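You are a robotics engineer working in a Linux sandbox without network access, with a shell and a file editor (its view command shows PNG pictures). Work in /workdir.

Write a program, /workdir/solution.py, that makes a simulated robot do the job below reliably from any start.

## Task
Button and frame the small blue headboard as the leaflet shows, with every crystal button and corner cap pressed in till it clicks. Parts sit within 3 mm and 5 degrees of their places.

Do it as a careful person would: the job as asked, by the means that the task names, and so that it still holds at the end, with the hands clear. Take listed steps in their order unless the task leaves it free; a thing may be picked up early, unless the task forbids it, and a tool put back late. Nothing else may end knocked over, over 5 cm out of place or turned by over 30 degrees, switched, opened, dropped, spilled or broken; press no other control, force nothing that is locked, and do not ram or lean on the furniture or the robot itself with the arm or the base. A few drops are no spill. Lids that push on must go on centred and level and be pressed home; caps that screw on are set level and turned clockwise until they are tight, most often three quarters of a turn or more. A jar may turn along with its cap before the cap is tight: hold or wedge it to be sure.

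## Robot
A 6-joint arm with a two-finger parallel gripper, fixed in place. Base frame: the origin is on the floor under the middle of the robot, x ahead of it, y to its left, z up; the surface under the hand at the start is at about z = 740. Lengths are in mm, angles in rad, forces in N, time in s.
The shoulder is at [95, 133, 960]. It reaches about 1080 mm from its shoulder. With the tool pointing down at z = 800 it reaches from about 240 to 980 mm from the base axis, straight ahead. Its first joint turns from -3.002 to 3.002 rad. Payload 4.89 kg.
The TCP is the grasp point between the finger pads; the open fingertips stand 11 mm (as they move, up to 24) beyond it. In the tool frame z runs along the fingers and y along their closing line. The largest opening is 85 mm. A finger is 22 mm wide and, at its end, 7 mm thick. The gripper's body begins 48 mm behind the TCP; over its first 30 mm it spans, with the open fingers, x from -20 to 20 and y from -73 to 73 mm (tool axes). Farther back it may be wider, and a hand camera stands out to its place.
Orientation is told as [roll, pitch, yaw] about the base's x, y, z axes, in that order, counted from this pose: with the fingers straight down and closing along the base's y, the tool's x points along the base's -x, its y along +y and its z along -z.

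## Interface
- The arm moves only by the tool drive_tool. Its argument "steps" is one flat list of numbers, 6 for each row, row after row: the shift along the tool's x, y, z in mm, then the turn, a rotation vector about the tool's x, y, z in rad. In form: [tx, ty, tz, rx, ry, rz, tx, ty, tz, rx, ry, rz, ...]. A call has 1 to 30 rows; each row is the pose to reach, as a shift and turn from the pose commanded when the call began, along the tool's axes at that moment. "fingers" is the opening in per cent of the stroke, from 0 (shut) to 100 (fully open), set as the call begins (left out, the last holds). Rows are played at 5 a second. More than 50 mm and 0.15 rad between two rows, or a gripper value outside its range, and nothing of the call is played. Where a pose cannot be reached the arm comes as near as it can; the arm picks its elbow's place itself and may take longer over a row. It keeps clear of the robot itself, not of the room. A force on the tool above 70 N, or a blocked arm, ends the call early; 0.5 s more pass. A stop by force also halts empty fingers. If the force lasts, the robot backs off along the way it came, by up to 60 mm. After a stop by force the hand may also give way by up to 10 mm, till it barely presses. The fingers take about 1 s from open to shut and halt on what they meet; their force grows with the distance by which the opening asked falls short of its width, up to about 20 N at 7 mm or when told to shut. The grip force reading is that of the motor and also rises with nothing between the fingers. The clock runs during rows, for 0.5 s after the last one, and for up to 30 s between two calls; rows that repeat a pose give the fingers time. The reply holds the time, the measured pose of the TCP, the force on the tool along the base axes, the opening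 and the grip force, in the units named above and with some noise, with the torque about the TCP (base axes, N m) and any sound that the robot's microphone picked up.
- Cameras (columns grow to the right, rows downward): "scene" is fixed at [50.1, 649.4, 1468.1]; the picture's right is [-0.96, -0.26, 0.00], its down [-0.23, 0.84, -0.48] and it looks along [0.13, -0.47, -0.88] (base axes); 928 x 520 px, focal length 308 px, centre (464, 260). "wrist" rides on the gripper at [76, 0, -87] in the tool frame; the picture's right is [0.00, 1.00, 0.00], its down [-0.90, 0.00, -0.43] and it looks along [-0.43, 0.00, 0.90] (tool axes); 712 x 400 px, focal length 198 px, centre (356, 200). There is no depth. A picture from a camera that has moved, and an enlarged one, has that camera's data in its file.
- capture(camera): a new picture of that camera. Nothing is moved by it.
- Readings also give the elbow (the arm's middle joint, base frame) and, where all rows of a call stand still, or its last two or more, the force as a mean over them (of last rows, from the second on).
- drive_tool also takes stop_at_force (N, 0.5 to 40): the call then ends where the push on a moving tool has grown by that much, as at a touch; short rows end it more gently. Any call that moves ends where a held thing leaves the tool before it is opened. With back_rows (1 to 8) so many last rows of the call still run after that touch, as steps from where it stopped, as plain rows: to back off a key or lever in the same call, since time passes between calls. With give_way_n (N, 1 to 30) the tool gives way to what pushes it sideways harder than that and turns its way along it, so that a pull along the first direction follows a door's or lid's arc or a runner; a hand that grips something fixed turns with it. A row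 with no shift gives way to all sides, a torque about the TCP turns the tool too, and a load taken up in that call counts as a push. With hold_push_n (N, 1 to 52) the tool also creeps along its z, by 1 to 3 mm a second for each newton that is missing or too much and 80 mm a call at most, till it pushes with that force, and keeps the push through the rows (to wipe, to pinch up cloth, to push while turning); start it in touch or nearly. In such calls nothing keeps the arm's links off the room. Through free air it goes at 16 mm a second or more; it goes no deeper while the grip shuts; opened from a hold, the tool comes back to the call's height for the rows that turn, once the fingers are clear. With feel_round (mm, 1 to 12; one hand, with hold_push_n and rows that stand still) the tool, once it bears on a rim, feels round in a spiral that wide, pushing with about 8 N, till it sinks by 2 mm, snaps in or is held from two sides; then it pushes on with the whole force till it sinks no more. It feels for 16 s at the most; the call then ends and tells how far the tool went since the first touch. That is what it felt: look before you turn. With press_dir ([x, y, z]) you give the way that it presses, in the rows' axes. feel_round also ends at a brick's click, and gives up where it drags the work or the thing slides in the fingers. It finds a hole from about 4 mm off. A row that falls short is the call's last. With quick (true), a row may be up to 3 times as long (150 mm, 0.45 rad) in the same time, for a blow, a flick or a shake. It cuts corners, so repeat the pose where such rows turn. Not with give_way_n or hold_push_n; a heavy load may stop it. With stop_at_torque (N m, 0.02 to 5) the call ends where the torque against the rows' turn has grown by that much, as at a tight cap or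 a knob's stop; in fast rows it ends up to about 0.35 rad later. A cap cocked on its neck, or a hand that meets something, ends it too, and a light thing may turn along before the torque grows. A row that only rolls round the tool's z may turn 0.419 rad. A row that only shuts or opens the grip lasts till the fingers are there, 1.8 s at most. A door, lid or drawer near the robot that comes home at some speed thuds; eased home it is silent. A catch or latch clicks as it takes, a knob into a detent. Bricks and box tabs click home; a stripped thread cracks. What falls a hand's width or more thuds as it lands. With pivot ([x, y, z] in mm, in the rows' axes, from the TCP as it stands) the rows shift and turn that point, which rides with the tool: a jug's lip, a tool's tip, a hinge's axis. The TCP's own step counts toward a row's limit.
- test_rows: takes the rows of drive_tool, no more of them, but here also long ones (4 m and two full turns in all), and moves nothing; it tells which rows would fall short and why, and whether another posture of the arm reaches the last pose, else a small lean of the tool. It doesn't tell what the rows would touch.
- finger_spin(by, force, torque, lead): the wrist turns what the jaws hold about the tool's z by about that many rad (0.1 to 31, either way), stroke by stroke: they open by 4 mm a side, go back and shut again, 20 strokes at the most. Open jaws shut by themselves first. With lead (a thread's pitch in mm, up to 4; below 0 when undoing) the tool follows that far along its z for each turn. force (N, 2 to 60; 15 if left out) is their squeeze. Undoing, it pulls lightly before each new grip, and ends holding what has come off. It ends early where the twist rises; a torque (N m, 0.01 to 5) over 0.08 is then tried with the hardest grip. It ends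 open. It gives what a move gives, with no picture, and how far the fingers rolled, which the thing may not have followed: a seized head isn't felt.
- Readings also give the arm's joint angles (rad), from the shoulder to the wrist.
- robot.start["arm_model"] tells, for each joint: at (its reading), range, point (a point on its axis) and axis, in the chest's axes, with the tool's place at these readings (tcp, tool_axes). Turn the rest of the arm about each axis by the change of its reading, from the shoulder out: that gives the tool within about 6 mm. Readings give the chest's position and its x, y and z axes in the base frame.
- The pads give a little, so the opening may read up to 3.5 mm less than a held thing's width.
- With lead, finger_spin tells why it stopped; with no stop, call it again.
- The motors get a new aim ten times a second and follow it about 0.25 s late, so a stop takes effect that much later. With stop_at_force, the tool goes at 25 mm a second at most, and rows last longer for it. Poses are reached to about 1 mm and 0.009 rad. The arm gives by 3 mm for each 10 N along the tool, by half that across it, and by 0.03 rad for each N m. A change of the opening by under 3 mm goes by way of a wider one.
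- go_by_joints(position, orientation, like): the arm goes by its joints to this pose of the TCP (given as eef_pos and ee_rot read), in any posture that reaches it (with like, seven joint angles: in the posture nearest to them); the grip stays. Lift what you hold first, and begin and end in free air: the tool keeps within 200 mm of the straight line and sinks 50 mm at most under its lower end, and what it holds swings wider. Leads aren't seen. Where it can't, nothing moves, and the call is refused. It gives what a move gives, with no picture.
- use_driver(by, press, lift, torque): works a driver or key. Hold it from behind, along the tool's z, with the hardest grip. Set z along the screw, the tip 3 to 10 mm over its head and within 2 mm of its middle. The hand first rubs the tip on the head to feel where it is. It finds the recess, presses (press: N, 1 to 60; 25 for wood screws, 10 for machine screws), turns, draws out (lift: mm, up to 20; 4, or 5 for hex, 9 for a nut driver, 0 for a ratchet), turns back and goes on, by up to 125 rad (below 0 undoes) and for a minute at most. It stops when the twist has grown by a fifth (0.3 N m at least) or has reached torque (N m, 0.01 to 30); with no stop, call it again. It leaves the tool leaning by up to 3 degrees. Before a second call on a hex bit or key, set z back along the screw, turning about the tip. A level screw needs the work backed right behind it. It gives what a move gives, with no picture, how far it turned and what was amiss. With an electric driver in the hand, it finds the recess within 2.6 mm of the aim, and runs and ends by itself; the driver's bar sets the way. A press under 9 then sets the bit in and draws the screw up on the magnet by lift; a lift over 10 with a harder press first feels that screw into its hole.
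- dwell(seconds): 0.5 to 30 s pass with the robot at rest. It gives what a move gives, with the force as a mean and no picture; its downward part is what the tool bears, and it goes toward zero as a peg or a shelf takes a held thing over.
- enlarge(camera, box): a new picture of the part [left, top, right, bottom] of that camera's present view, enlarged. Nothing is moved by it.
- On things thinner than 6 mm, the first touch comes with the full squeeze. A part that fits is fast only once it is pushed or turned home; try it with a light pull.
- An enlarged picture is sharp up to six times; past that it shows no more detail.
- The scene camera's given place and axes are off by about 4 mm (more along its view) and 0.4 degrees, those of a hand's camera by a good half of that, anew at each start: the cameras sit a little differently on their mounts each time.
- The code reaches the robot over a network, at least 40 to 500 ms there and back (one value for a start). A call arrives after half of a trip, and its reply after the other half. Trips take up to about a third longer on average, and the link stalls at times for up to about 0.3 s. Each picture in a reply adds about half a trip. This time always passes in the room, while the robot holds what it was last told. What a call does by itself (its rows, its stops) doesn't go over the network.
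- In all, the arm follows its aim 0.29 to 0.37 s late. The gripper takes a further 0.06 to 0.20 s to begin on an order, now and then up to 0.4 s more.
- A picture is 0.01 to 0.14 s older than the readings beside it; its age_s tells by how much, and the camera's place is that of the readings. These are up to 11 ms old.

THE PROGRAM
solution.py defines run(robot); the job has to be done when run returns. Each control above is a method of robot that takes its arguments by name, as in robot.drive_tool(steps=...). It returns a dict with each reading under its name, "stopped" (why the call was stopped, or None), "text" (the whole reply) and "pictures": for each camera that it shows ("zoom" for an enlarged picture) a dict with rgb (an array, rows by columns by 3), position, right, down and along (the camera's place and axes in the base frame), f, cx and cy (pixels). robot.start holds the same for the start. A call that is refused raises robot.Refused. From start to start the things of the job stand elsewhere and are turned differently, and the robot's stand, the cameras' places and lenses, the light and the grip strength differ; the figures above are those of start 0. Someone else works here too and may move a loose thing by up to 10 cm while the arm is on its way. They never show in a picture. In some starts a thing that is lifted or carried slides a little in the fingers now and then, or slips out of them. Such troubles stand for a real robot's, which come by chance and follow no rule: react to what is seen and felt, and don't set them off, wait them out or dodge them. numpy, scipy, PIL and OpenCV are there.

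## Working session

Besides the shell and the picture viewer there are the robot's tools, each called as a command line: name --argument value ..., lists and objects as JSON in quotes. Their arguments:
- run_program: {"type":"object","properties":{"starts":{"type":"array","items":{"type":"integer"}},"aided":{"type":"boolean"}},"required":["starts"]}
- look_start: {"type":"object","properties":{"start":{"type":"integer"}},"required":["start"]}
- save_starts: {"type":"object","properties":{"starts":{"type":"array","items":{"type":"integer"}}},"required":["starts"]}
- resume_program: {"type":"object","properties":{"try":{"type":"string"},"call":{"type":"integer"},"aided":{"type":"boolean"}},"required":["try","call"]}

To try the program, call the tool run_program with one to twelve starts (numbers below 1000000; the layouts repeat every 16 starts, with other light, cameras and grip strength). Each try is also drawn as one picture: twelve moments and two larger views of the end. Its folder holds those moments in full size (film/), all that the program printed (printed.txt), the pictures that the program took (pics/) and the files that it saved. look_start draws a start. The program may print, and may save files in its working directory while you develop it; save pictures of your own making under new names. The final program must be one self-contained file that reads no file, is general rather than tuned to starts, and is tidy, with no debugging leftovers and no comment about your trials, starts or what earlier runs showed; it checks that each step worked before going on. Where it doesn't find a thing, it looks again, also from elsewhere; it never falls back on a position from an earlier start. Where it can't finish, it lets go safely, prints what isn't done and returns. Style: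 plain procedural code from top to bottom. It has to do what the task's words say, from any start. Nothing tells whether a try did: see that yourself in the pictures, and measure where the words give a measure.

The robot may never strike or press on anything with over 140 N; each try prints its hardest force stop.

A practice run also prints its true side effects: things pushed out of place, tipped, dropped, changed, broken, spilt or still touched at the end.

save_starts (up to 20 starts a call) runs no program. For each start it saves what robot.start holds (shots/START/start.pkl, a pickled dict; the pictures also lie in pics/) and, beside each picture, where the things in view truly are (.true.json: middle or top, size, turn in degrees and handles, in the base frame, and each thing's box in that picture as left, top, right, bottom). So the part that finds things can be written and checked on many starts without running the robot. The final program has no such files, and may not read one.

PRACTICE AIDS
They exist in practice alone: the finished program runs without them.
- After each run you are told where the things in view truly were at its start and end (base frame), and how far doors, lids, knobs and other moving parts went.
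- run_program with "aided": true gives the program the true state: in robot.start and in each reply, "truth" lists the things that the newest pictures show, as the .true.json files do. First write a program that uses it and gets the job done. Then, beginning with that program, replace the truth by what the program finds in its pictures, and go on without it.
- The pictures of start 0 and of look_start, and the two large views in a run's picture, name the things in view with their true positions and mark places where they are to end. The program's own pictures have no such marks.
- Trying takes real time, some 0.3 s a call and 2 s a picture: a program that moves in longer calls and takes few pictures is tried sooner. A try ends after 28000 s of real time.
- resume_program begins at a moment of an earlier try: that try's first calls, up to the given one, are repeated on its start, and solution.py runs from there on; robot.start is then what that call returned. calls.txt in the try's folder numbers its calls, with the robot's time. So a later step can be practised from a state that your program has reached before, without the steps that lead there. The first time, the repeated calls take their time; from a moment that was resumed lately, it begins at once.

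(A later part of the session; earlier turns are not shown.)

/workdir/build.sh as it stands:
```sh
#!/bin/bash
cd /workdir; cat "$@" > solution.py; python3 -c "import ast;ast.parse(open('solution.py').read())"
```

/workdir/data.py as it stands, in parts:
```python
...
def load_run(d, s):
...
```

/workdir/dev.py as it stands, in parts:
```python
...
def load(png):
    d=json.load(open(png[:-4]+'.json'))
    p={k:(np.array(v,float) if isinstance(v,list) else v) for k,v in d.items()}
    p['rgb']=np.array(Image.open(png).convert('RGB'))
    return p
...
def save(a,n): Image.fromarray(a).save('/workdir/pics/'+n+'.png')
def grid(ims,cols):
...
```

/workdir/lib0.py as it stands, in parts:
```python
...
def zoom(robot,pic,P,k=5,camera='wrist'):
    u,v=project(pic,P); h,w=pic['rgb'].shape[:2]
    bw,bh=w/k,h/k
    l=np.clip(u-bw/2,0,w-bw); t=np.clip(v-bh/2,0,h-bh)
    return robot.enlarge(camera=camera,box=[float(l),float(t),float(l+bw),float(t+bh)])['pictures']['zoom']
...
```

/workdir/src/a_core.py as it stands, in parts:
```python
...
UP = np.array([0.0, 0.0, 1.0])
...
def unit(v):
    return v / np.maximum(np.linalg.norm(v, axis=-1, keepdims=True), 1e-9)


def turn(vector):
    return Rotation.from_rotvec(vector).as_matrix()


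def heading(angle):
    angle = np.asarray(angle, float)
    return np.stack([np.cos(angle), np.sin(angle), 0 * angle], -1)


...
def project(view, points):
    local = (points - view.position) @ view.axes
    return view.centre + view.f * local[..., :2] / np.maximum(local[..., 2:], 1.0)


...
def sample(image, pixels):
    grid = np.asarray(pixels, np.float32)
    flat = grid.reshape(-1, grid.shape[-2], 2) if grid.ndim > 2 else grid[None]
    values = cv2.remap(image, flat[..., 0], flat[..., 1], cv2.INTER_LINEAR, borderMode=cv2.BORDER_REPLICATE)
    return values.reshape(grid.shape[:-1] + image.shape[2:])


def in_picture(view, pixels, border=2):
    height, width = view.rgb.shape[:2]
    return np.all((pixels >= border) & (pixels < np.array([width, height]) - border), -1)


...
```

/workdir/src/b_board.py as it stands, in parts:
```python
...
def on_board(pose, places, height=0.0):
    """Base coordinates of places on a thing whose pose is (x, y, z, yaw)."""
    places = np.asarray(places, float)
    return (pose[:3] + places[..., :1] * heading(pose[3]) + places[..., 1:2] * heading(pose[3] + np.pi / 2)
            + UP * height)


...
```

View /workdir/pics/t1.png

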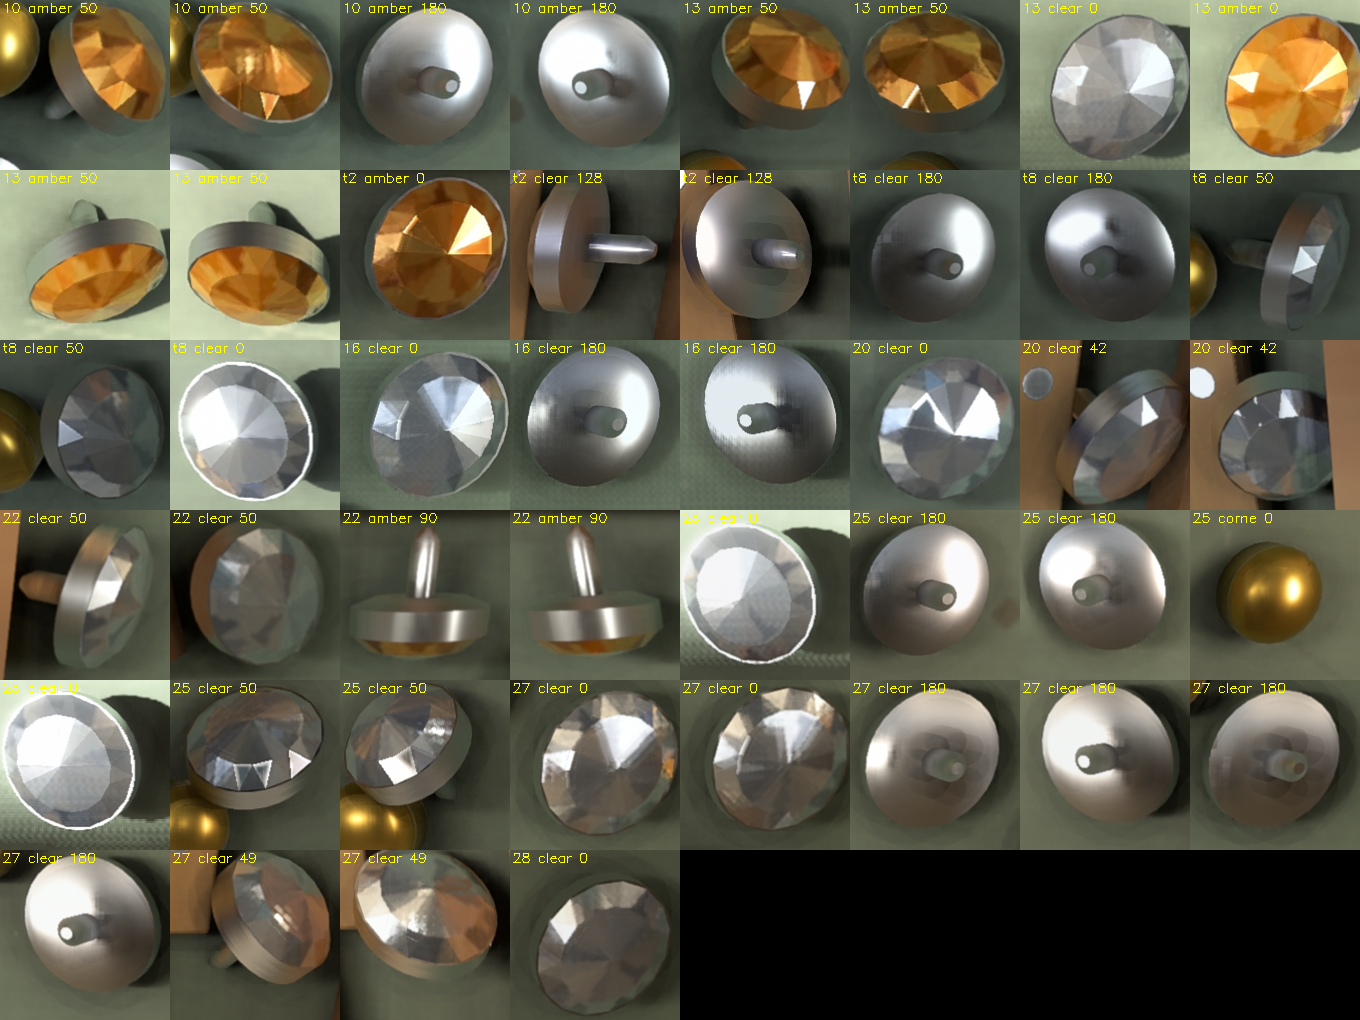

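```bash
cd /workdir && ls runs/006_start3/pics runs/005_start3/pics runs/003_start6/pics | grep png | tr '\n' ' '; cat > t2.py <<'E'
import importlib, solution as s, data, dev, numpy as np, cv2, glob
ims=[]
for d in ['runs/008_start13','runs/009_start28']:
    D=data.load_run(d,s)
    k=0
    for vw in D['views']:
        if vw.tag=='rail':
            k+=1
            if k in (1,4,6): ims.append(cv2.resize(vw.rgb.astype(np.uint8),(534,300)))
for f in sorted(glob.glob('runs/006_start3/pics/*zoom.png'))[-2:]+sorted(glob.glob('runs/006_start3/pics/*wrist.png'))[-1:]:
    ims.append(cv2.resize(dev.load(f)['rgb'],(534,300)))
dev.save(dev.grid(ims,3),'t1')
E
python3 t2.py
```

```text
000_scene.png 000_wrist.png 002_wrist.png 003_zoom.png 006_wrist.png 007_zoom.png 009_wrist.png 010_zoom.png 014_wrist.png 015_zoom.png 018_wrist.png 019_zoom.png 021_wrist.png 022_zoom.png 026_wrist.png 027_zoom.png 030_wrist.png 031_zoom.png 033_wrist.png 034_zoom.png 038_wrist.png 039_zoom.png 042_wrist.png 043_zoom.png 045_wrist.png 046_zoom.png 000_scene.png 000_wrist.png 002_zoom.png 005_zoom.png 007_zoom.png 010_zoom.png 012_zoom.png 015_zoom.png 033_zoom.png 035_zoom.png 038_zoom.png 040_zoom.png 045_zoom.png 071_zoom.png 075_wrist.png 083_zoom.png 090_zoom.png 092_zoom.png 095_zoom.png 103_zoom.png 105_zoom.png 109_wrist.png 110_wrist.png 146_scene.png 156_scene.png 171_wrist.png 175_wrist.png 209_scene.png 222_wrist.png 228_wrist.png 254_scene.png 264_wrist.png 272_wrist.png 297_scene.png 317_zoom.png 343_zoom.png 344_scene.png 
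```

View /workdir/pics/t1.png

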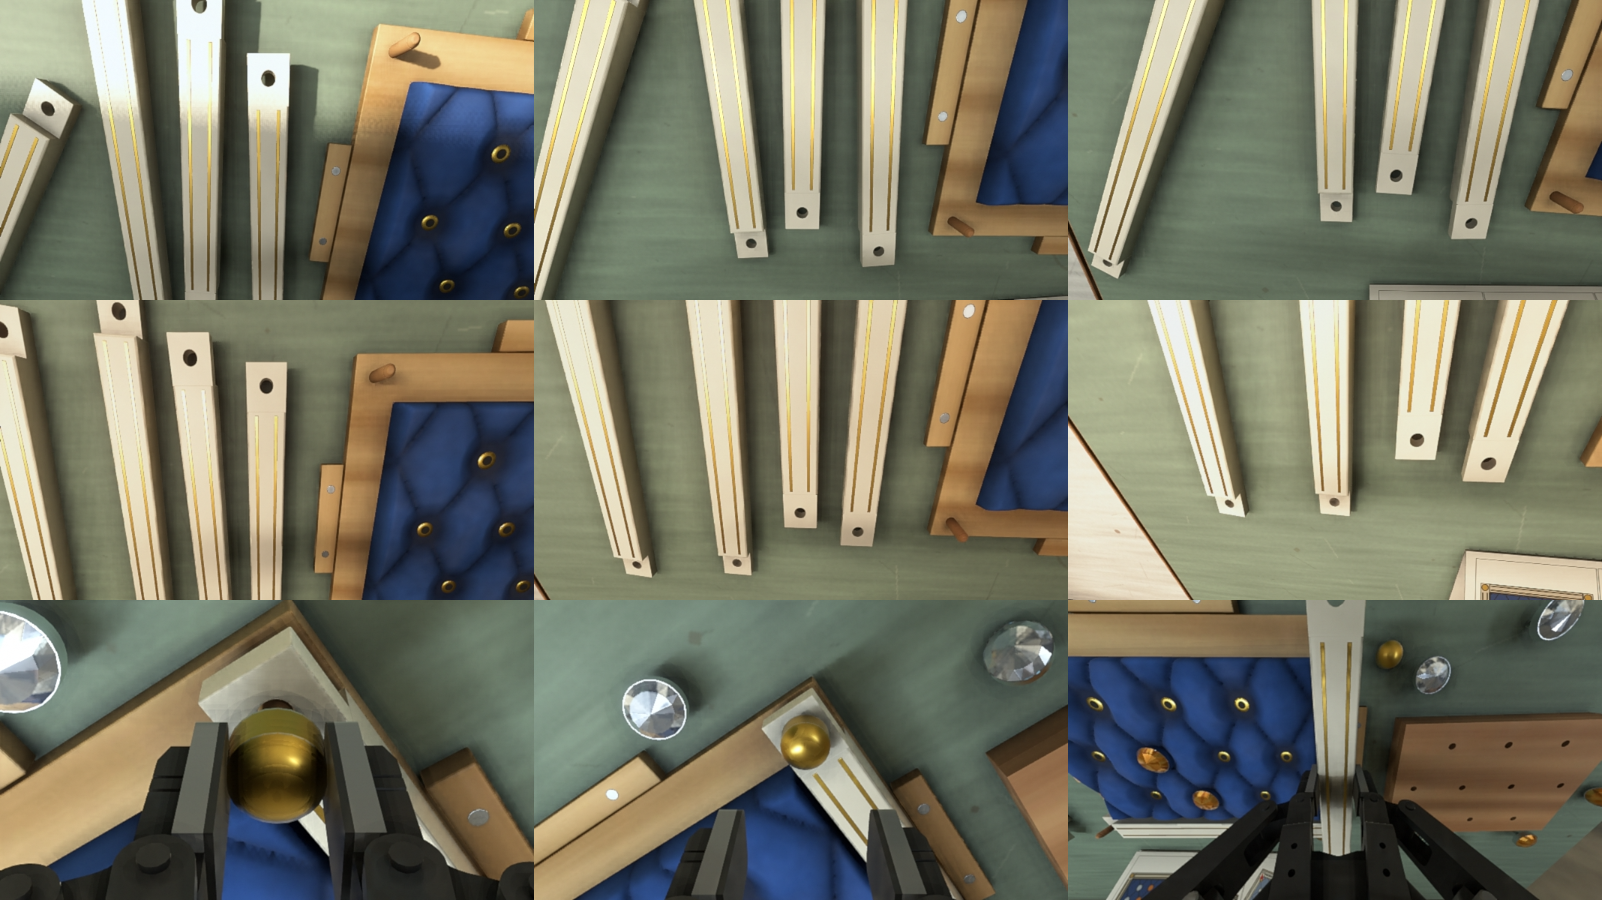

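```bash
cd /workdir && cat > src/c_edges.py <<'E'

# ---------------------------------------------------------------- fitting shapes to the edges in pictures
# A shape is a table of edge pieces: place, direction times length, the normals of the two faces that meet there,
# and how plainly it shows as a crease (0: only where it is the outline).

def straight_edge(start, end, face, other_face, crease=1.0, spacing=6.0):
    start, end = np.array(start, float), np.array(end, float)
    count = int(np.ceil(np.linalg.norm(end - start) / spacing))
    piece = (end - start) / count
    return np.array([np.r_[start + piece * (k + 0.5), piece, face, other_face, crease] for k in range(count)])


def round_edge(middle, radius, face, other_face, crease=1.0, count=28):
    """A level circle; the faces' normals are given as (outward, upward)."""
    return np.array([np.r_[middle + radius * out, np.cross(UP, out) * 2 * np.pi * radius / count,
                           out * face[0] + UP * face[1], out * other_face[0] + UP * other_face[1], crease]
                     for out in heading(np.arange(count) * 2 * np.pi / count)])


def lathe(profile, count=24):
    """Edges of a convex round body whose profile lists radius, height and crease from the bottom up."""
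    profile = np.array(profile, float)
    faces = unit(np.diff(profile[:, 1::-1], axis=0) * [1, -1])
    edges = [round_edge(UP * height, radius, below, above, crease, int(np.clip(radius * 2.2, 8, 32)))
             for (radius, height, crease), below, above in zip(profile[1:-1], faces, faces[1:])]
    for low, high, face in zip(profile[1:-2], profile[2:-1], faces[1:]):
        for angle in np.arange(count) * 2 * np.pi / count:
            sides = heading([angle - np.pi / count, angle + np.pi / count]) * face[0] + UP * face[1]
            edges.append(straight_edge(heading(angle) * low[0] + UP * low[1], heading(angle) * high[0] + UP * high[1],
                                       *sides, crease=0.0, spacing=3.0))
    return np.vstack(edges)


def edge_map(view, distance, spread):
    """Edge directions (as doubled angles) weighted by how much they stand out, smeared by spread mm."""
    scale = view.f / distance
    blur, smear = round(float(np.clip(0.35 * scale, 0.7, 2.2)), 1), round(spread * scale * 2) / 2
    cache = vars(view).setdefault("edge_maps", {})
    if (blur, 0) not in cache:
        image = np.log(view.rgb + 20)
        image = cv2.GaussianBlur(2.0 * image - image.mean(2, keepdims=True), (0, 0), blur)
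        slope = (cv2.Scharr(image, -1, 1, 0) + 1j * cv2.Scharr(image, -1, 0, 1)) * (blur / 32)
        doubled = (slope ** 2).mean(2)
        strength = np.sqrt(np.abs(doubled)).astype(np.float32) + 1e-6
        field = doubled / strength / np.maximum(strength, 1.1 * cv2.GaussianBlur(strength, (0, 0), 2 * blur) + 0.02)
        cache[blur, 0] = np.dstack([field.real, field.imag]).astype(np.float32)
    if (blur, smear) not in cache:
        cache[blur, smear] = cv2.GaussianBlur(cache[blur, 0], (0, 0), smear) * np.sqrt(1 + (smear / blur / 1.3) ** 2)
    return cache[blur, smear]


def visible_edges(view, shape, centre, R):
    """Camera coordinates, doubled normal angles and lengths of the edge pieces that a view shows."""
    eye = (view.position - centre) @ R
    sight = eye - shape.edges[:, :3]
    facing = np.sum(sight * shape.edges[:, 6:9], 1) > 0, np.sum(sight * shape.edges[:, 9:12], 1) > 0
    weight = np.where(facing[0] != facing[1], 1.0, facing[0] * shape.edges[:, 12])
    if shape.brim:
        radius, height = shape.brim
        rise = (height - shape.edges[:, 2]) / np.maximum(sight[:, 2], 1e-3)
        weight *= (rise < 1e-6) | (np.linalg.norm(shape.edges[:, :2] + sight[:, :2] * rise[:, None], axis=1) > radius)
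    edges = shape.edges[weight > 0]
    local = (centre + edges[:, :3] @ R.T - view.position) @ view.axes
    along = edges[:, 3:6] @ R.T @ view.axes
    along = (along[:, :2] - local[:, :2] * along[:, 2:] / local[:, 2:]) @ [1, 1j]
    normal = -(along / (np.abs(along) + 1e-9)) ** 2
    return local, np.stack([normal.real, normal.imag], 1), np.abs(along) * weight[weight > 0]


def edge_scores(views, shape, centre, R, shifts, spread):
    """For each shift of a posed shape, the length of its edges that the views bear out, and their whole length."""
    found, whole = np.zeros(len(shifts)), 1e-6
    for view in views:
        local, normal, length = visible_edges(view, shape, centre, R)
        inside = in_picture(view, view.centre + view.f * local[:, :2] / np.maximum(local[:, 2:], 1), 0)
        if inside.any():
            moved = local[inside].astype(np.float32) + (shifts @ view.axes).astype(np.float32)[:, None]
            pixels = moved[..., :2] * (np.float32(view.f) / moved[..., 2:]) + view.centre.astype(np.float32)
            field = edge_map(view, 25 * np.ceil(np.linalg.norm(centre - view.position) / 25), spread)
            values = cv2.remap(field, pixels, None, cv2.INTER_LINEAR).reshape(len(shifts), -1)
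            found += values @ (normal * length[:, None])[inside].ravel().astype(np.float32)
            whole += length[inside].sum()
    return found, whole


def lattice(step, *directions):
    """Shifts on a grid; each direction comes with the number of steps to either side."""
    shifts = np.zeros((1, 3))
    for direction, count in directions:
        shifts = (shifts[:, None] + np.arange(-count, count + 1)[:, None] * step * np.asarray(direction)).reshape(-1, 3)
    return shifts


def best_shift(views, shape, centre, R, shifts, spread):
    found, whole = edge_scores(views, shape, centre, R, shifts, spread)
    return SimpleNamespace(shape=shape, centre=centre + shifts[found.argmax()], R=R, match=found.max() / whole,
                           evidence=(found.max() - 0.2 * whole) / len(views))


def refine(views, fit, slides, swings, steps=(1.2, 0.6, 0.3)):
    """Climb to the pose that the edges bear out best, sliding along and turning about the given directions."""
    for step in steps:
        shifts = lattice(step, *[(direction, 1) for direction in slides])
        spread = step * (step > 0.4) * 0.7
        fit = best_shift(views, fit.shape, fit.centre, fit.R, shifts, spread)
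        turns = [turn(sign * 1.3 * step / fit.shape.radius * np.asarray(swing)) for swing in swings for sign in (-1, 1)]
        for _ in range(6):
            tries = [best_shift(views, fit.shape, fit.centre, T @ fit.R, shifts, spread) for T in turns + [np.eye(3)]]
            best = max(tries, key=lambda tried: tried.evidence)
            if best.evidence < fit.evidence + 1e-3:
                break
            fit = best
    return fit


# ---------------------------------------------------------------- the parts

def round_shape(name, profiles, drums, brim=None):
    """Drums are the solid pieces: radius, bottom and top. The origin lies where the fingers hold the part."""
    return SimpleNamespace(name=name, edges=np.vstack([lathe(profile) for profile in profiles]), drums=drums, brim=brim,
                           radius=drums[0][0], width=2 * drums[0][0], foot=-min(drum[1] for drum in drums))


BUTTON = round_shape("button",
                     [[(0, -6.5, 0), (15, -6.5, 0.8), (15, 0.5, 1.0), (9.5, 4.5, 0.4), (0, 6.5, 0)],
                      [(0, -20.5, 0), (1.5, -20.5, 1.0), (3, -17.5, 0), (3, -6.5, 0), (0, -6.5, 0)]],
                     [(15, -6.5, 6.5), (3, -20.5, -6.5)], brim=(15, -6.5))
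CAP = round_shape("cap", [[(0, -8.5, 0), (11, -8.5, 1.0), (11, 2.5, 0.5), (9.5, 5.5, 0), (5.5, 7.7, 0), (0, 8.5, 0)]],
                  [(11, -8.5, 8.5)])


def depth_below(shape, axis):
    """How far a round part reaches below its origin."""
    level = np.sqrt(max(0.0, 1 - axis[2] ** 2))
    return max(radius * level - end * axis[2] for radius, *ends in shape.drums for end in ends)


def tipped(tilt, azimuth):
    return turn(UP * azimuth) @ turn([0.0, tilt, 0.0])


def fit_round(views, shape, place, floors, reach=8):
    """The best pose of a button or cap that rests near a place on one of the given levels."""
    shifts = lattice(1.6, ((1, 0, 0), int(reach / 1.6)), ((0, 1, 0), int(reach / 1.6)))
    fits = []
    for tilt in np.radians((0, 25, 50, 70, 90, 110, 130, 155, 180) if shape is BUTTON else (0, 90, 180)):
        count = max(1, int(20 * np.sin(tilt)))
        for azimuth in np.arange(count) * 2 * np.pi / count:
            R = tipped(tilt, azimuth)
            fits += [best_shift(views, shape, np.r_[place[:2], floor + depth_below(shape, R[:, 2])], R, shifts, 1.0)
                     for floor in floors]
    fits.sort(key=lambda fit: -fit.evidence)
    leaders = [fit for fit in fits if abs(fit.R[2, 2]) > 0.99][:2]
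    for fit in fits[:12]:
        if len(leaders) < 6 and all(fit.R[:, 2] @ other.R[:, 2] < 0.85 for other in leaders):
            leaders.append(fit)
    return [refine(views, fit, np.eye(3), fit.R.T[:2]) for fit in leaders]
E
./build.sh src/a_core.py src/b_board.py src/c_edges.py
cat > viz.py <<'E'
import numpy as np, cv2
def overlay(s,vw,fit,size=170,zoom=1.0,col=(255,0,255),im=None,centre=None):
    c=s.project(vw,fit.centre if centre is None else centre)
    M=np.array([[zoom,0,size/2-c[0]*zoom],[0,zoom,size/2-c[1]*zoom]])
    if im is None:
        im=cv2.warpAffine(vw.rgb,M,(size,size),flags=cv2.INTER_CUBIC).clip(0,255).astype(np.uint8)
    local,n,l=s.visible_edges(vw,fit.shape,fit.centre,fit.R)
    px=(vw.centre+vw.f*local[:,:2]/local[:,2:])*zoom+M[:,2]
    for p in px: cv2.circle(im,(int(p[0]*16),int(p[1]*16)),14,col,-1,cv2.LINE_AA,4)
    return im
def label(im,t,y=12):
    cv2.putText(im,t,(2,y),0,0.4,(0,0,0),3); cv2.putText(im,t,(2,y),0,0.4,(255,255,0)); return im
E
cat > t3.py <<'E'
import solution as s, data, dev, numpy as np, cv2, glob, time, viz, sys
runs=sorted(glob.glob('runs/008*')+glob.glob('runs/009*'))
ims=[]; errs=[]; rng=np.random.default_rng(0)
for d in runs:
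    D=data.load_run(d,s)
    cl=[v for v in D['views'] if v.tag=='close']
    for a,b in zip(cl[::2],cl[1::2]):
        t=a.info; shape=s.CAP if 'cap' in t['name'] else s.BUTTON
        t0=time.time()
        fits=s.fit_round([a,b],shape,np.array(t['centre'])+rng.uniform(-3,3,3),[D['board'][2]-28])
        fits.sort(key=lambda f:-f.evidence); f=fits[0]
        tilt=np.degrees(np.arccos(f.R[2,2])); c=f.centre-(7 if shape is s.BUTTON else 0)*f.R[:,2]
        e=c-t['centre']
        alt=[g for g in fits if g.R[:,2]@f.R[:,2]<0.9]
        bad=abs(tilt-t['tilt'])>10 or np.linalg.norm(e)>2.5
        errs.append(np.r_[e,tilt-t['tilt'],shape is s.CAP,bad])
        if bad or t['tilt']:
            print(d[-2:],t['name'][:6],t['tilt'],round(tilt),e.round(1),'ev %.0f m %.2f'%(f.evidence,f.match),'alt',[(round(np.degrees(np.arccos(g.R[2,2]))),round(g.evidence)) for g in alt[:2]],'%.2fs'%(time.time()-t0),'BAD'*bad)
            for v in (a,b): ims.append(viz.label(viz.overlay(s,v,f),f"{d[-2:]} {t['tilt']} {tilt:.0f}"))
errs=np.array(errs)
for k in (0,1):
    m=(errs[:,4]==k)&(errs[:,5]==0); print(k,m.sum(),errs[m,:4].mean(0).round(2),errs[m,:4].std(0).round(2))
dev.save(dev.grid(ims[:48],8),'t1')
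E
python3 t3.py
```

```text
Traceback (most recent call last):
  File "/workdir/t3.py", line 18, in <module>
    print(d[-2:],t['name'][:6],t['tilt'],round(tilt),e.round(1),'ev %.0f m %.2f'%(f.evidence,f.match),'alt',[(round(np.degrees(np.arccos(g.R[2,2]))),round(g.evidence)) for g in alt[:2]],'%.2fs'%(time.time()-t0),'BAD'*bad)
                                                                                                                                                                                                                   ~~~~~^~~~
TypeError: can't multiply sequence by non-int of type 'numpy.bool'
```

```bash
cd /workdir && sed -i "s/'BAD'\*bad/'BAD'*int(bad)/" t3.py && time python3 t3.py
```

```text
10 amber  50 52 [-1.8  0.4  0.3] ev 75 m 0.65 alt [(23, 40), (174, 28)] 1.11s 
10 corner 0 178 [-1.2  0.5 -6.2] ev 71 m 0.83 alt [(2, 61), (125, 37)] 0.79s BAD
10 amber  180 179 [-1.4  0.4 -2.1] ev 97 m 0.76 alt [(6, 55)] 0.94s BAD
10 corner 0 180 [-1.4  0.3 -5.3] ev 51 m 0.66 alt [(0, 46), (66, 29)] 0.67s BAD
13 amber  50 53 [-1.4  0.8  0.7] ev 62 m 0.58 alt [(43, 34), (7, 30)] 1.07s 
13 corner 0 177 [-0.4  0.9 -5.7] ev 75 m 0.87 alt [(3, 64), (125, 39)] 0.89s BAD
13 amber  50 52 [-0.6  1.6  0.3] ev 64 m 0.60 alt [(175, 28), (35, 26)] 1.08s 
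13 corner 0 178 [-1.1  1.  -6. ] ev 68 m 0.81 alt [(2, 58), (123, 40)] 0.77s BAD
t2 corner 0 178 [-0.4 -0.8 -5.8] ev 66 m 0.80 alt [(2, 56), (82, 30)] 0.57s BAD
t2 clear  0 6 [-1.3 -1.3  1.9] ev 69 m 0.58 alt [(171, 36)] 0.93s BAD
t2 corner 0 177 [-1.  -1.4 -5.8] ev 71 m 0.84 alt [(0, 54), (108, 31)] 0.61s BAD
t2 clear  128 127 [ 0.1 -1.4 -0.1] ev 60 m 0.54 alt [(46, 42), (8, 37)] 0.87s 
t8 clear  180 179 [ 0.6  1.  -1.5] ev 65 m 0.58 alt [(11, 41)] 0.77s 
t8 corner 0 177 [ 0.4  1.1 -5.3] ev 75 m 0.88 alt [(5, 63), (92, 31)] 0.56s BAD
t8 clear  50 52 [-0.7  2.3  0. ] ev 59 m 0.57 alt [(39, 21), (18, 20)] 1.14s 
t8 corner 0 180 [ 0.1  0.9 -5.3] ev 78 m 0.89 alt [(0, 67), (114, 46)] 0.55s BAD
16 corner 0 177 [-0.9  0.4 -5.9] ev 76 m 0.88 alt [(0, 67), (113, 35)] 0.67s BAD
16 clear  180 179 [-1.4 -0.7 -2.5] ev 67 m 0.58 alt [(8, 37)] 1.01s BAD
16 corner 0 180 [-0.8 -0.2 -5.6] ev 76 m 0.88 alt [(3, 64), (114, 35)] 0.82s BAD
20 corner 0 180 [ 0.5 -0.1 -5.5] ev 73 m 0.86 alt [(0, 63), (102, 28)] 0.76s BAD
20 corner 0 177 [ 0.6  0.1 -6.4] ev 75 m 0.88 alt [(2, 65), (90, 32)] 0.75s BAD
20 amber  0 11 [ 0.2 -0.4  1.1] ev 70 m 0.59 alt [(173, 33)] 0.94s BAD
20 clear  42 43 [-0.1  1.   1.4] ev 48 m 0.49 alt [(37, 29), (24, 22)] 1.23s 
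22 clear  0 6 [ 0.7 -2.1  1.3] ev 65 m 0.56 alt [(173, 48), (137, 34)] 1.12s BAD
22 clear  50 52 [ 0.4 -1.4  0.4] ev 62 m 0.58 alt [(172, 29), (13, 29)] 1.11s 
22 amber  90 91 [ 1.2 -0.3  0.1] ev 55 m 0.51 alt [(134, 9), (44, 8)] 1.20s 
22 corner 0 11 [-0.   2.1 -6.5] ev 26 m 0.46 alt [(172, 23), (98, 21)] 0.79s BAD
22 clear  0 3 [ 0.9 -2.3  0.7] ev 70 m 0.59 alt [(167, 35)] 0.89s BAD
22 corner 0 178 [ 0.6 -1.3 -5.9] ev 73 m 0.85 alt [(3, 63), (133, 41)] 0.81s BAD
25 clear  180 177 [ 1.  -2.1 -0.1] ev 60 m 0.55 alt [(7, 52), (28, 41)] 0.85s 
25 corner 0 174 [ 0.4 -0.3 -7.5] ev 66 m 0.80 alt [(6, 57), (123, 40)] 0.66s BAD
25 corner 0 175 [ 0.7 -1.  -6. ] ev 66 m 0.79 alt [(3, 57), (131, 39)] 0.64s BAD/workdir/t3.py:18: RuntimeWarning: invalid value encountered in arccos
  print(d[-2:],t['name'][:6],t['tilt'],round(tilt),e.round(1),'ev %.0f m %.2f'%(f.evidence,f.match),'alt',[(round(np.degrees(np.arccos(g.R[2,2]))),round(g.evidence)) for g in alt[:2]],'%.2fs'%(time.time()-t0),'BAD'*int(bad))
Traceback (most recent call last):
  File "/workdir/t3.py", line 18, in <module>
    print(d[-2:],t['name'][:6],t['tilt'],round(tilt),e.round(1),'ev %.0f m %.2f'%(f.evidence,f.match),'alt',[(round(np.degrees(np.arccos(g.R[2,2]))),round(g.evidence)) for g in alt[:2]],'%.2fs'%(time.time()-t0),'BAD'*int(bad))
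                                                                                                              ~~~~~^^^^^^^^^^^^^^^^^^^^^^^^^^^^^^^^^
ValueError: cannot convert float NaN to integer

real	1m14.243s
user	1m9.632s
sys	0m2.339s
```

View /workdir/pics/t1.png

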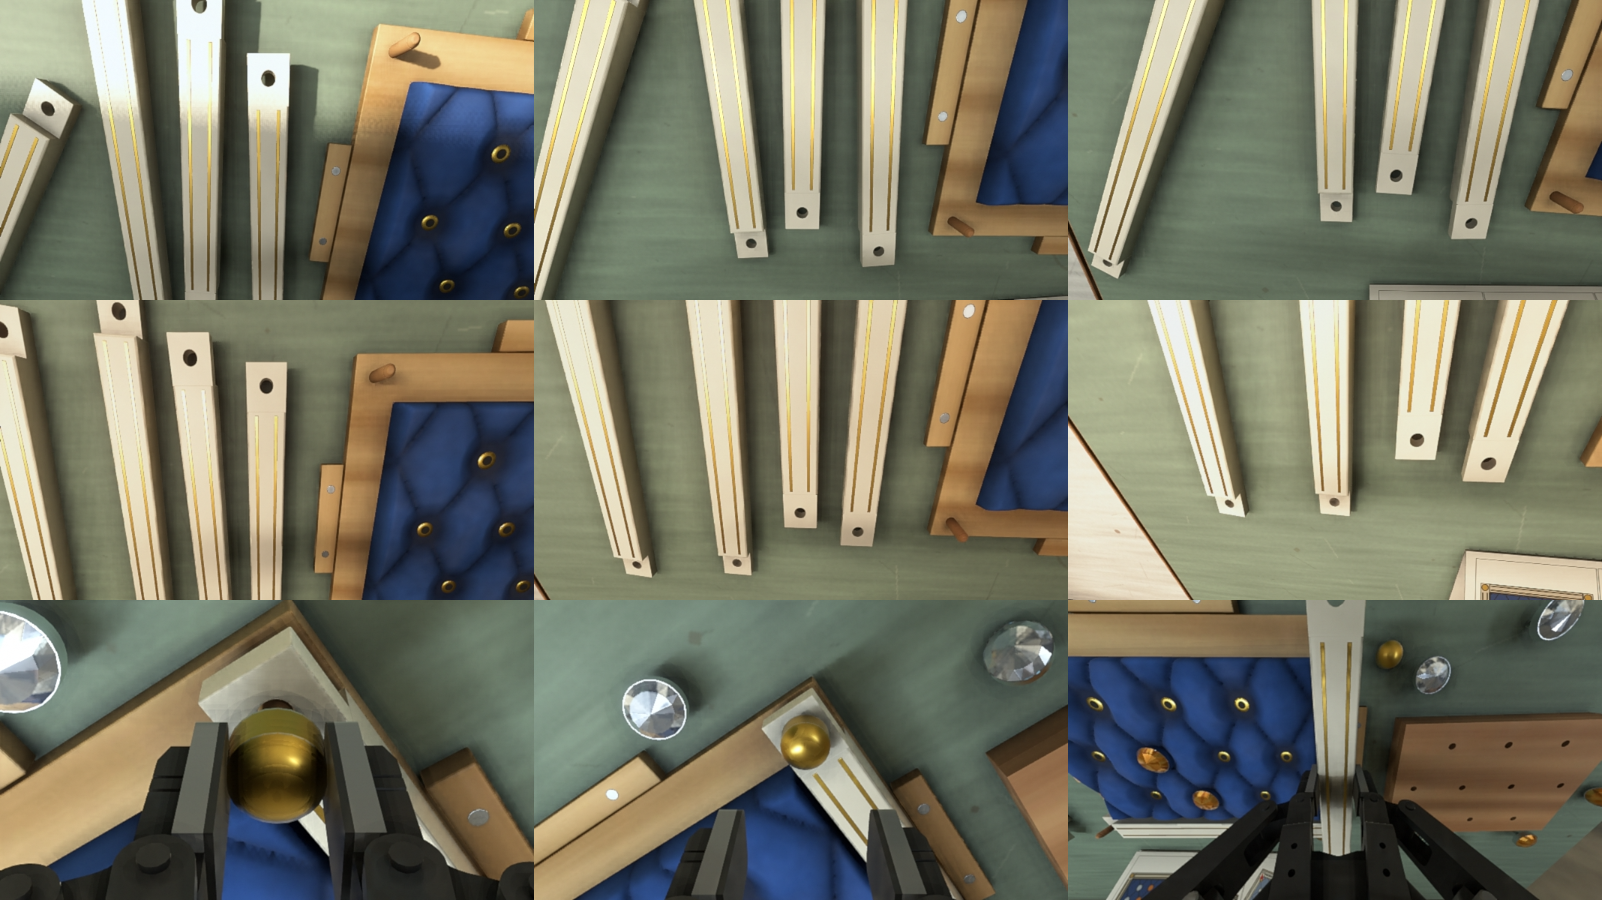

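```bash
cd /workdir && cat > t2.py <<'E'
import solution as s, data, dev, numpy as np, cv2, glob, viz
from types import SimpleNamespace as NS
ims=[]
for d in ['runs/008_start13','runs/009_start28']:
    D=data.load_run(d,s)
    vs=[v for v in D['views'] if v.tag=='close' and 'cap' in v.info['name']]
    for vw in vs[:3]:
        c=s.project(vw,np.array(vw.info['centre']))
        ims.append(cv2.resize(cv2.getRectSubPix(vw.rgb,(130,130),tuple(map(float,c))).astype(np.uint8),(330,330),interpolation=cv2.INTER_CUBIC))
im=dev.load('runs/006_start3/pics/317_zoom.png')['rgb']
ims.append(cv2.resize(im[120:320,270:470],(330,330),interpolation=cv2.INTER_CUBIC))
dev.save(dev.grid(ims,4),'t1')
E
python3 t2.py; ls runs/003_start6/pics/*zoom.png | wc -l
```

```text
12
```

View /workdir/pics/t1.png

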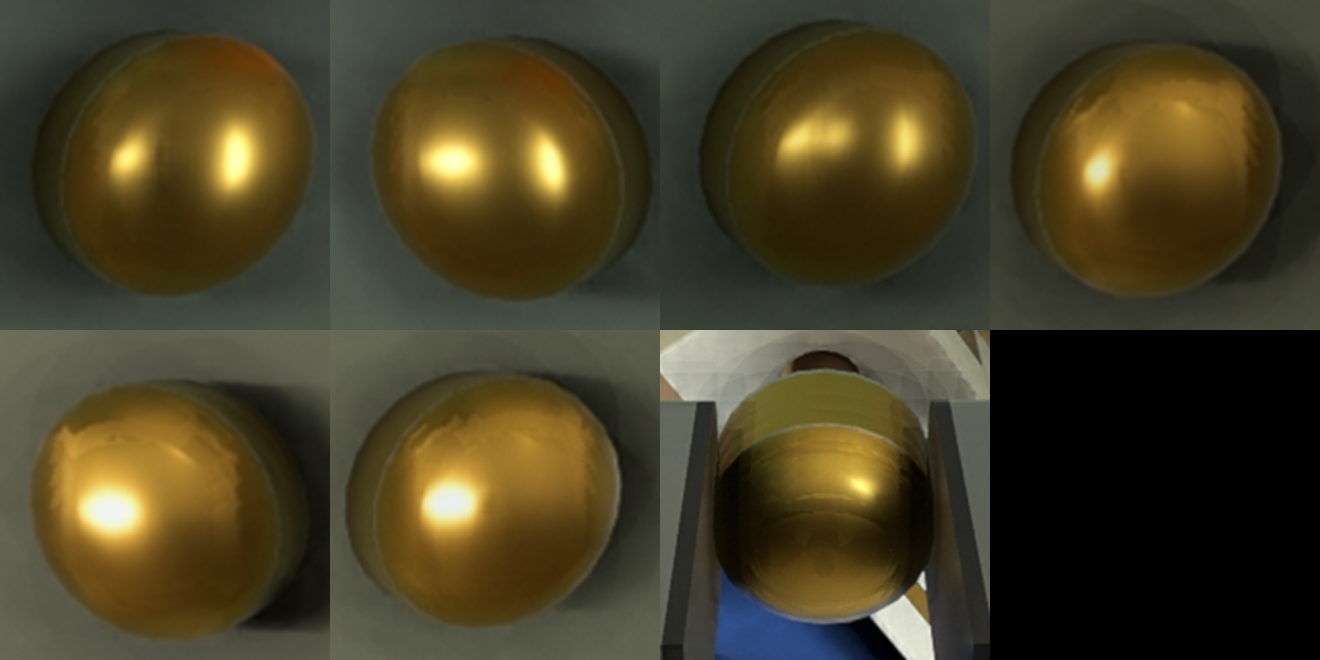

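```bash
cd /workdir && cat > t4.py <<'E'
import solution as s, data, dev, numpy as np, cv2, glob, time, viz, sys
from types import SimpleNamespace as NS
runs=sorted(glob.glob('runs/008*')+glob.glob('runs/009*'))
caps=[];buts=[]
for d in runs[::2]:
    D=data.load_run(d,s)
    cl=[v for v in D['views'] if v.tag=='close']
    for a,b in zip(cl[::2],cl[1::2]):
        t=a.info
        for v in (a,b): v.rgb=v.rgb  
        if 'cap' in t['name'] and len(caps)<14: caps.append(([a,b],t,D['board'][2]-28))
        elif t['tilt']==0 and 'button' in t['name'] and np.random.rand()<0.5: buts.append(([a,b],t,D['board'][2]-28))
    del D
def ev(shape,items):
    r=[]
    for vs,t,z in items:
        f=s.best_shift(vs,shape,np.r_[t['centre'][:2],z+shape.foot],np.eye(3),s.lattice(0.7,((1,0,0),5),((0,1,0),5),((0,0,1),3)),0.5)
        f=s.refine(vs,f,np.eye(3),[],(0.5,0.25)); r.append((f.match,f.centre[2]-z-shape.foot))
    return np.mean(r,0).round(3)
for hc in (7,8,9,10):
  for r in (10.7,11):
    prof=[(0,-8.5,0),(r,-8.5,1),(r,hc-8.5,0.8)]+[(r*np.cos(a),hc-8.5+(17-hc)*np.sin(a),0) for a in np.radians([22,45,68,90])]
    print('cap',hc,r,ev(s.round_shape('cap',[prof],[(11,-8.5,8.5)]),caps))
for top,r2,h2 in ((0.5,9.5,4.5),(-0.5,9.5,4.5),(-1.5,9.5,4.5),(-0.5,9.5,3),(-0.5,10.3,3),(-0.5,10.3,4.5),(-0.5,8.7,4.5),(-0.5,11,3)):
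    sh=s.round_shape("button",[[(0, -6.5, 0), (15, -6.5, 0.8), (15, top, 1.0), (r2,h2, 0.4), (0, 6.5, 0)],[(0, -20.5, 0), (1.5, -20.5, 1.0), (3, -17.5, 0), (3, -6.5, 0), (0, -6.5, 0)]],[(15, -6.5, 6.5), (3, -20.5, -6.5)], brim=(15, -6.5))
    print('but',top,r2,h2,ev(sh,buts))
E
python3 t4.py
```

```text
cap 7 10.7 [0.742 1.81 ]
cap 7 11 [0.742 1.355]
cap 8 10.7 [0.762 1.3  ]
cap 8 11 [0.76  0.725]
cap 9 10.7 [0.779 0.465]
cap 9 11 [0.769 0.335]
cap 10 10.7 [0.806 0.11 ]
cap 10 11 [ 0.767 -0.085]
but 0.5 9.5 4.5 [0.572 1.746]
but -0.5 9.5 4.5 [0.596 2.381]
but -1.5 9.5 4.5 [0.596 3.1  ]
but -0.5 9.5 3 [0.581 2.323]
but -0.5 10.3 3 [0.643 2.246]
but -0.5 10.3 4.5 [0.622 1.958]
but -0.5 8.7 4.5 [0.555 2.4  ]
but -0.5 11 3 [0.584 2.112]
```

```bash
cd /workdir && cat > t2.py <<'E'
import solution as s, data, dev, numpy as np, cv2, glob, viz
from types import SimpleNamespace as NS
ims=[]
for d,tl in [('runs/009_start22',90),('runs/008_start2',128),('runs/008_start13',50)]:
    D=data.load_run(d,s)
    vs=[v for v in D['views'] if v.tag=='close' and v.info['tilt']==tl][-2:]
    f=max(s.fit_round(vs,s.BUTTON,np.array(vs[0].info['centre']),[D['board'][2]-28]),key=lambda f:f.evidence)
    for v in vs: ims.append(viz.overlay(s,v,f,440,2.4,centre=np.array(v.info['centre'])))
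dev.save(dev.grid(ims,3),'t1')
E
python3 t2.py
```

```text
(no output)
```

View /workdir/pics/t1.png

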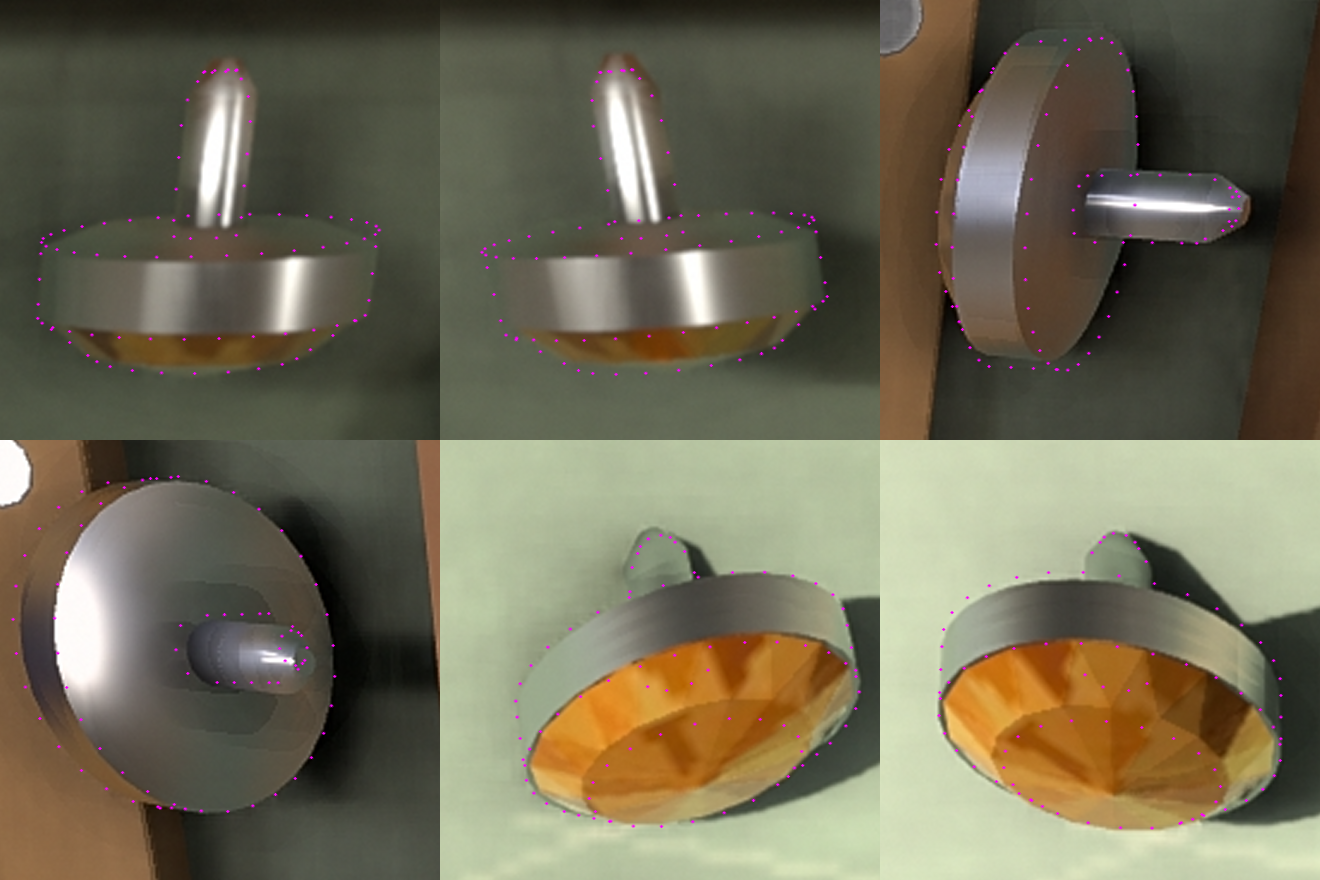

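```bash
cd /workdir && cat > t4.py <<'E'
import solution as s, data, dev, numpy as np, cv2, glob, time, viz, sys
from types import SimpleNamespace as NS
runs=sorted(glob.glob('runs/008*')+glob.glob('runs/009*'))
items=[]
for d in runs:
    D=data.load_run(d,s)
    cl=[v for v in D['views'] if v.tag=='close']; n=0
    for a,b in zip(cl[::2],cl[1::2]):
        t=a.info
        if 'button' in t['name'] and (t['tilt'] or n<1):
            n+=t['tilt']==0
            f=max(s.fit_round([a,b],s.BUTTON,np.array(t['centre']),[D['board'][2]-28]),key=lambda f:f.evidence)
            if t['tilt']==0: f.R=np.eye(3)
            if t['tilt']==180: f.R=s.tipped(np.pi,0)
            items.append([[a,b],t,D['board'][2]-28,f])
    del D
def mk(x):
    return s.round_shape("button",[[(0, -6.5, 0), (x[0], x[1], 0.8), (x[2], x[3], 1.0), (x[4],x[5], 0.4), (0, 6.5, 0)],[(0, -20.5, 0), (x[6], -20.5, 1.0), (x[8], x[7], 0), (x[8], -6.5, 0), (0, -6.5, 0)]],[(15, -6.5, 6.5), (3, -20.5, -6.5)], brim=(x[0], x[1]))
def ev(x,keep=False):
    sh=mk(x); r=[]
    for it in items:
        vs,t,z,f=it
        f=NS(**vars(f)); f.shape=sh
        flat=t['tilt'] in (0,180)
        if flat: f.centre=np.r_[f.centre[:2],z+s.depth_below(sh,f.R[:,2])]
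        f=s.refine(vs,f,np.eye(3)[:2] if flat else np.eye(3),[] if flat else f.R.T[:2],(0.6,0.25) if keep else (0.25,)); r.append(f.match)
        if keep: it[3]=f
    return np.mean(r)
x=np.array([14.6,-4.6,15,1.2,10.3,5.2,1.3,-17.5,3.0]); 
for st in (0.6,0.4,0.2,0.2):
    ev(x,True); b=ev(x,True)
    for k in range(9):
        for sg in (-1,1):
            y=x.copy(); y[k]+=sg*st; e=ev(y)
            if e>b+3e-4: b,x=e,y; break
    print(x.round(2),round(b,3),flush=True)
E
time python3 t4.py
```

```text
[ 15.2  -4.6  15.    1.8  10.3   5.2   1.3 -17.5   3. ] 0.647
[ 14.8  -4.6  15.    1.8  10.3   5.2   1.3 -17.5   3. ] 0.67
[ 15.   -4.4  15.    1.6  10.3   5.2   1.1 -17.3   3. ] 0.677
[ 15.   -4.4  15.    1.6  10.3   5.2   1.1 -17.3   3. ] 0.677
real	1m1.771s
user	0m56.962s
sys	0m3.259s
```

```bash
cd /workdir && python3 - <<'E'
import re
t=open('src/c_edges.py').read()
t=t.replace('''[[(0, -6.5, 0), (15, -6.5, 0.8), (15, 0.5, 1.0), (9.5, 4.5, 0.4), (0, 6.5, 0)],
                      [(0, -20.5, 0), (1.5, -20.5, 1.0), (3, -17.5, 0), (3, -6.5, 0), (0, -6.5, 0)]],
                     [(15, -6.5, 6.5), (3, -20.5, -6.5)], brim=(15, -6.5))''','''[[(0, -6.5, 0), (15, -4.5, 0.8), (15, 1.5, 1.0), (10.3, 5.2, 0.5), (0, 6.5, 0)],
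                      [(0, -20.5, 0), (1.1, -20.5, 1.0), (3, -17.3, 0), (3, -6.5, 0), (0, -6.5, 0)]],
                     [(15, -6.5, 6.5), (3, -20.5, -6.5)], brim=(15, -4.5))''')
t=t.replace('''CAP = round_shape("cap", [[(0, -8.5, 0), (11, -8.5, 1.0), (11, 2.5, 0.5), (9.5, 5.5, 0), (5.5, 7.7, 0), (0, 8.5, 0)]],
                  [(11, -8.5, 8.5)])''','''CAP = round_shape("cap",
                  [[(0, -8.5, 0), (10.8, -8.5, 1.0), (10.8, 1.5, 0.7), (10, 4.1, 0), (7.6, 6.4, 0), (4, 8, 0), (0, 8.5, 0)]],
                  [(11, -8.5, 8.5)])''')
open('src/c_edges.py','w').write(t)
E
./build.sh src/a_core.py src/b_board.py src/c_edges.py
cat > t1.py <<'E'
import importlib, solution as s, data, dev, numpy as np, cv2, glob
runs=sorted(glob.glob('runs/008*')+glob.glob('runs/009*'))
ims=[]
for d in runs:
    D=data.load_run(d,s)
    b=D['board']
    u,v=np.meshgrid(np.arange(-640,640,2.0),np.arange(280,-280,-2.0))
    P=s.on_board(b,np.stack([u,v],-1)); P[...,2]=757
    best=np.full(u.shape,1e9); out=np.zeros(u.shape+(3,),np.float32)
    for vw in D['views']:
        if vw.tag!='survey': continue
        px=s.project(vw,P); ok=s.in_picture(vw,px)
        dist=np.linalg.norm((P-vw.position)[...,:2],axis=-1)
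        m=ok&(dist<best); best[m]=dist[m]; out[m]=s.sample(cv2.GaussianBlur(vw.rgb,(0,0),1),px)[m]
    L=np.log(out+8); a=L[...,1]-L[...,0]; bb=L[...,1]-L[...,2]
    ma,mb=np.median(a),np.median(bb)
    g=np.minimum(a/ma,9)
    print(d,ma.round(3),mb.round(3))
    ims.append(np.dstack([128+(a-ma)*600]*3).clip(0,255).astype(np.uint8))
dev.save(dev.grid(ims,2),'t1')
E
python3 t1.py
```

```text
runs/008_start10 0.122 0.132
runs/008_start13 0.06 0.164
runs/008_start2 0.05 0.152
runs/008_start8 0.08 0.127
runs/009_start16 0.095 0.177
runs/009_start20 0.098 0.127
runs/009_start22 0.043 0.211
runs/009_start25 0.024 0.199
runs/009_start27 0.027 0.222
runs/009_start28 0.016 0.21
```

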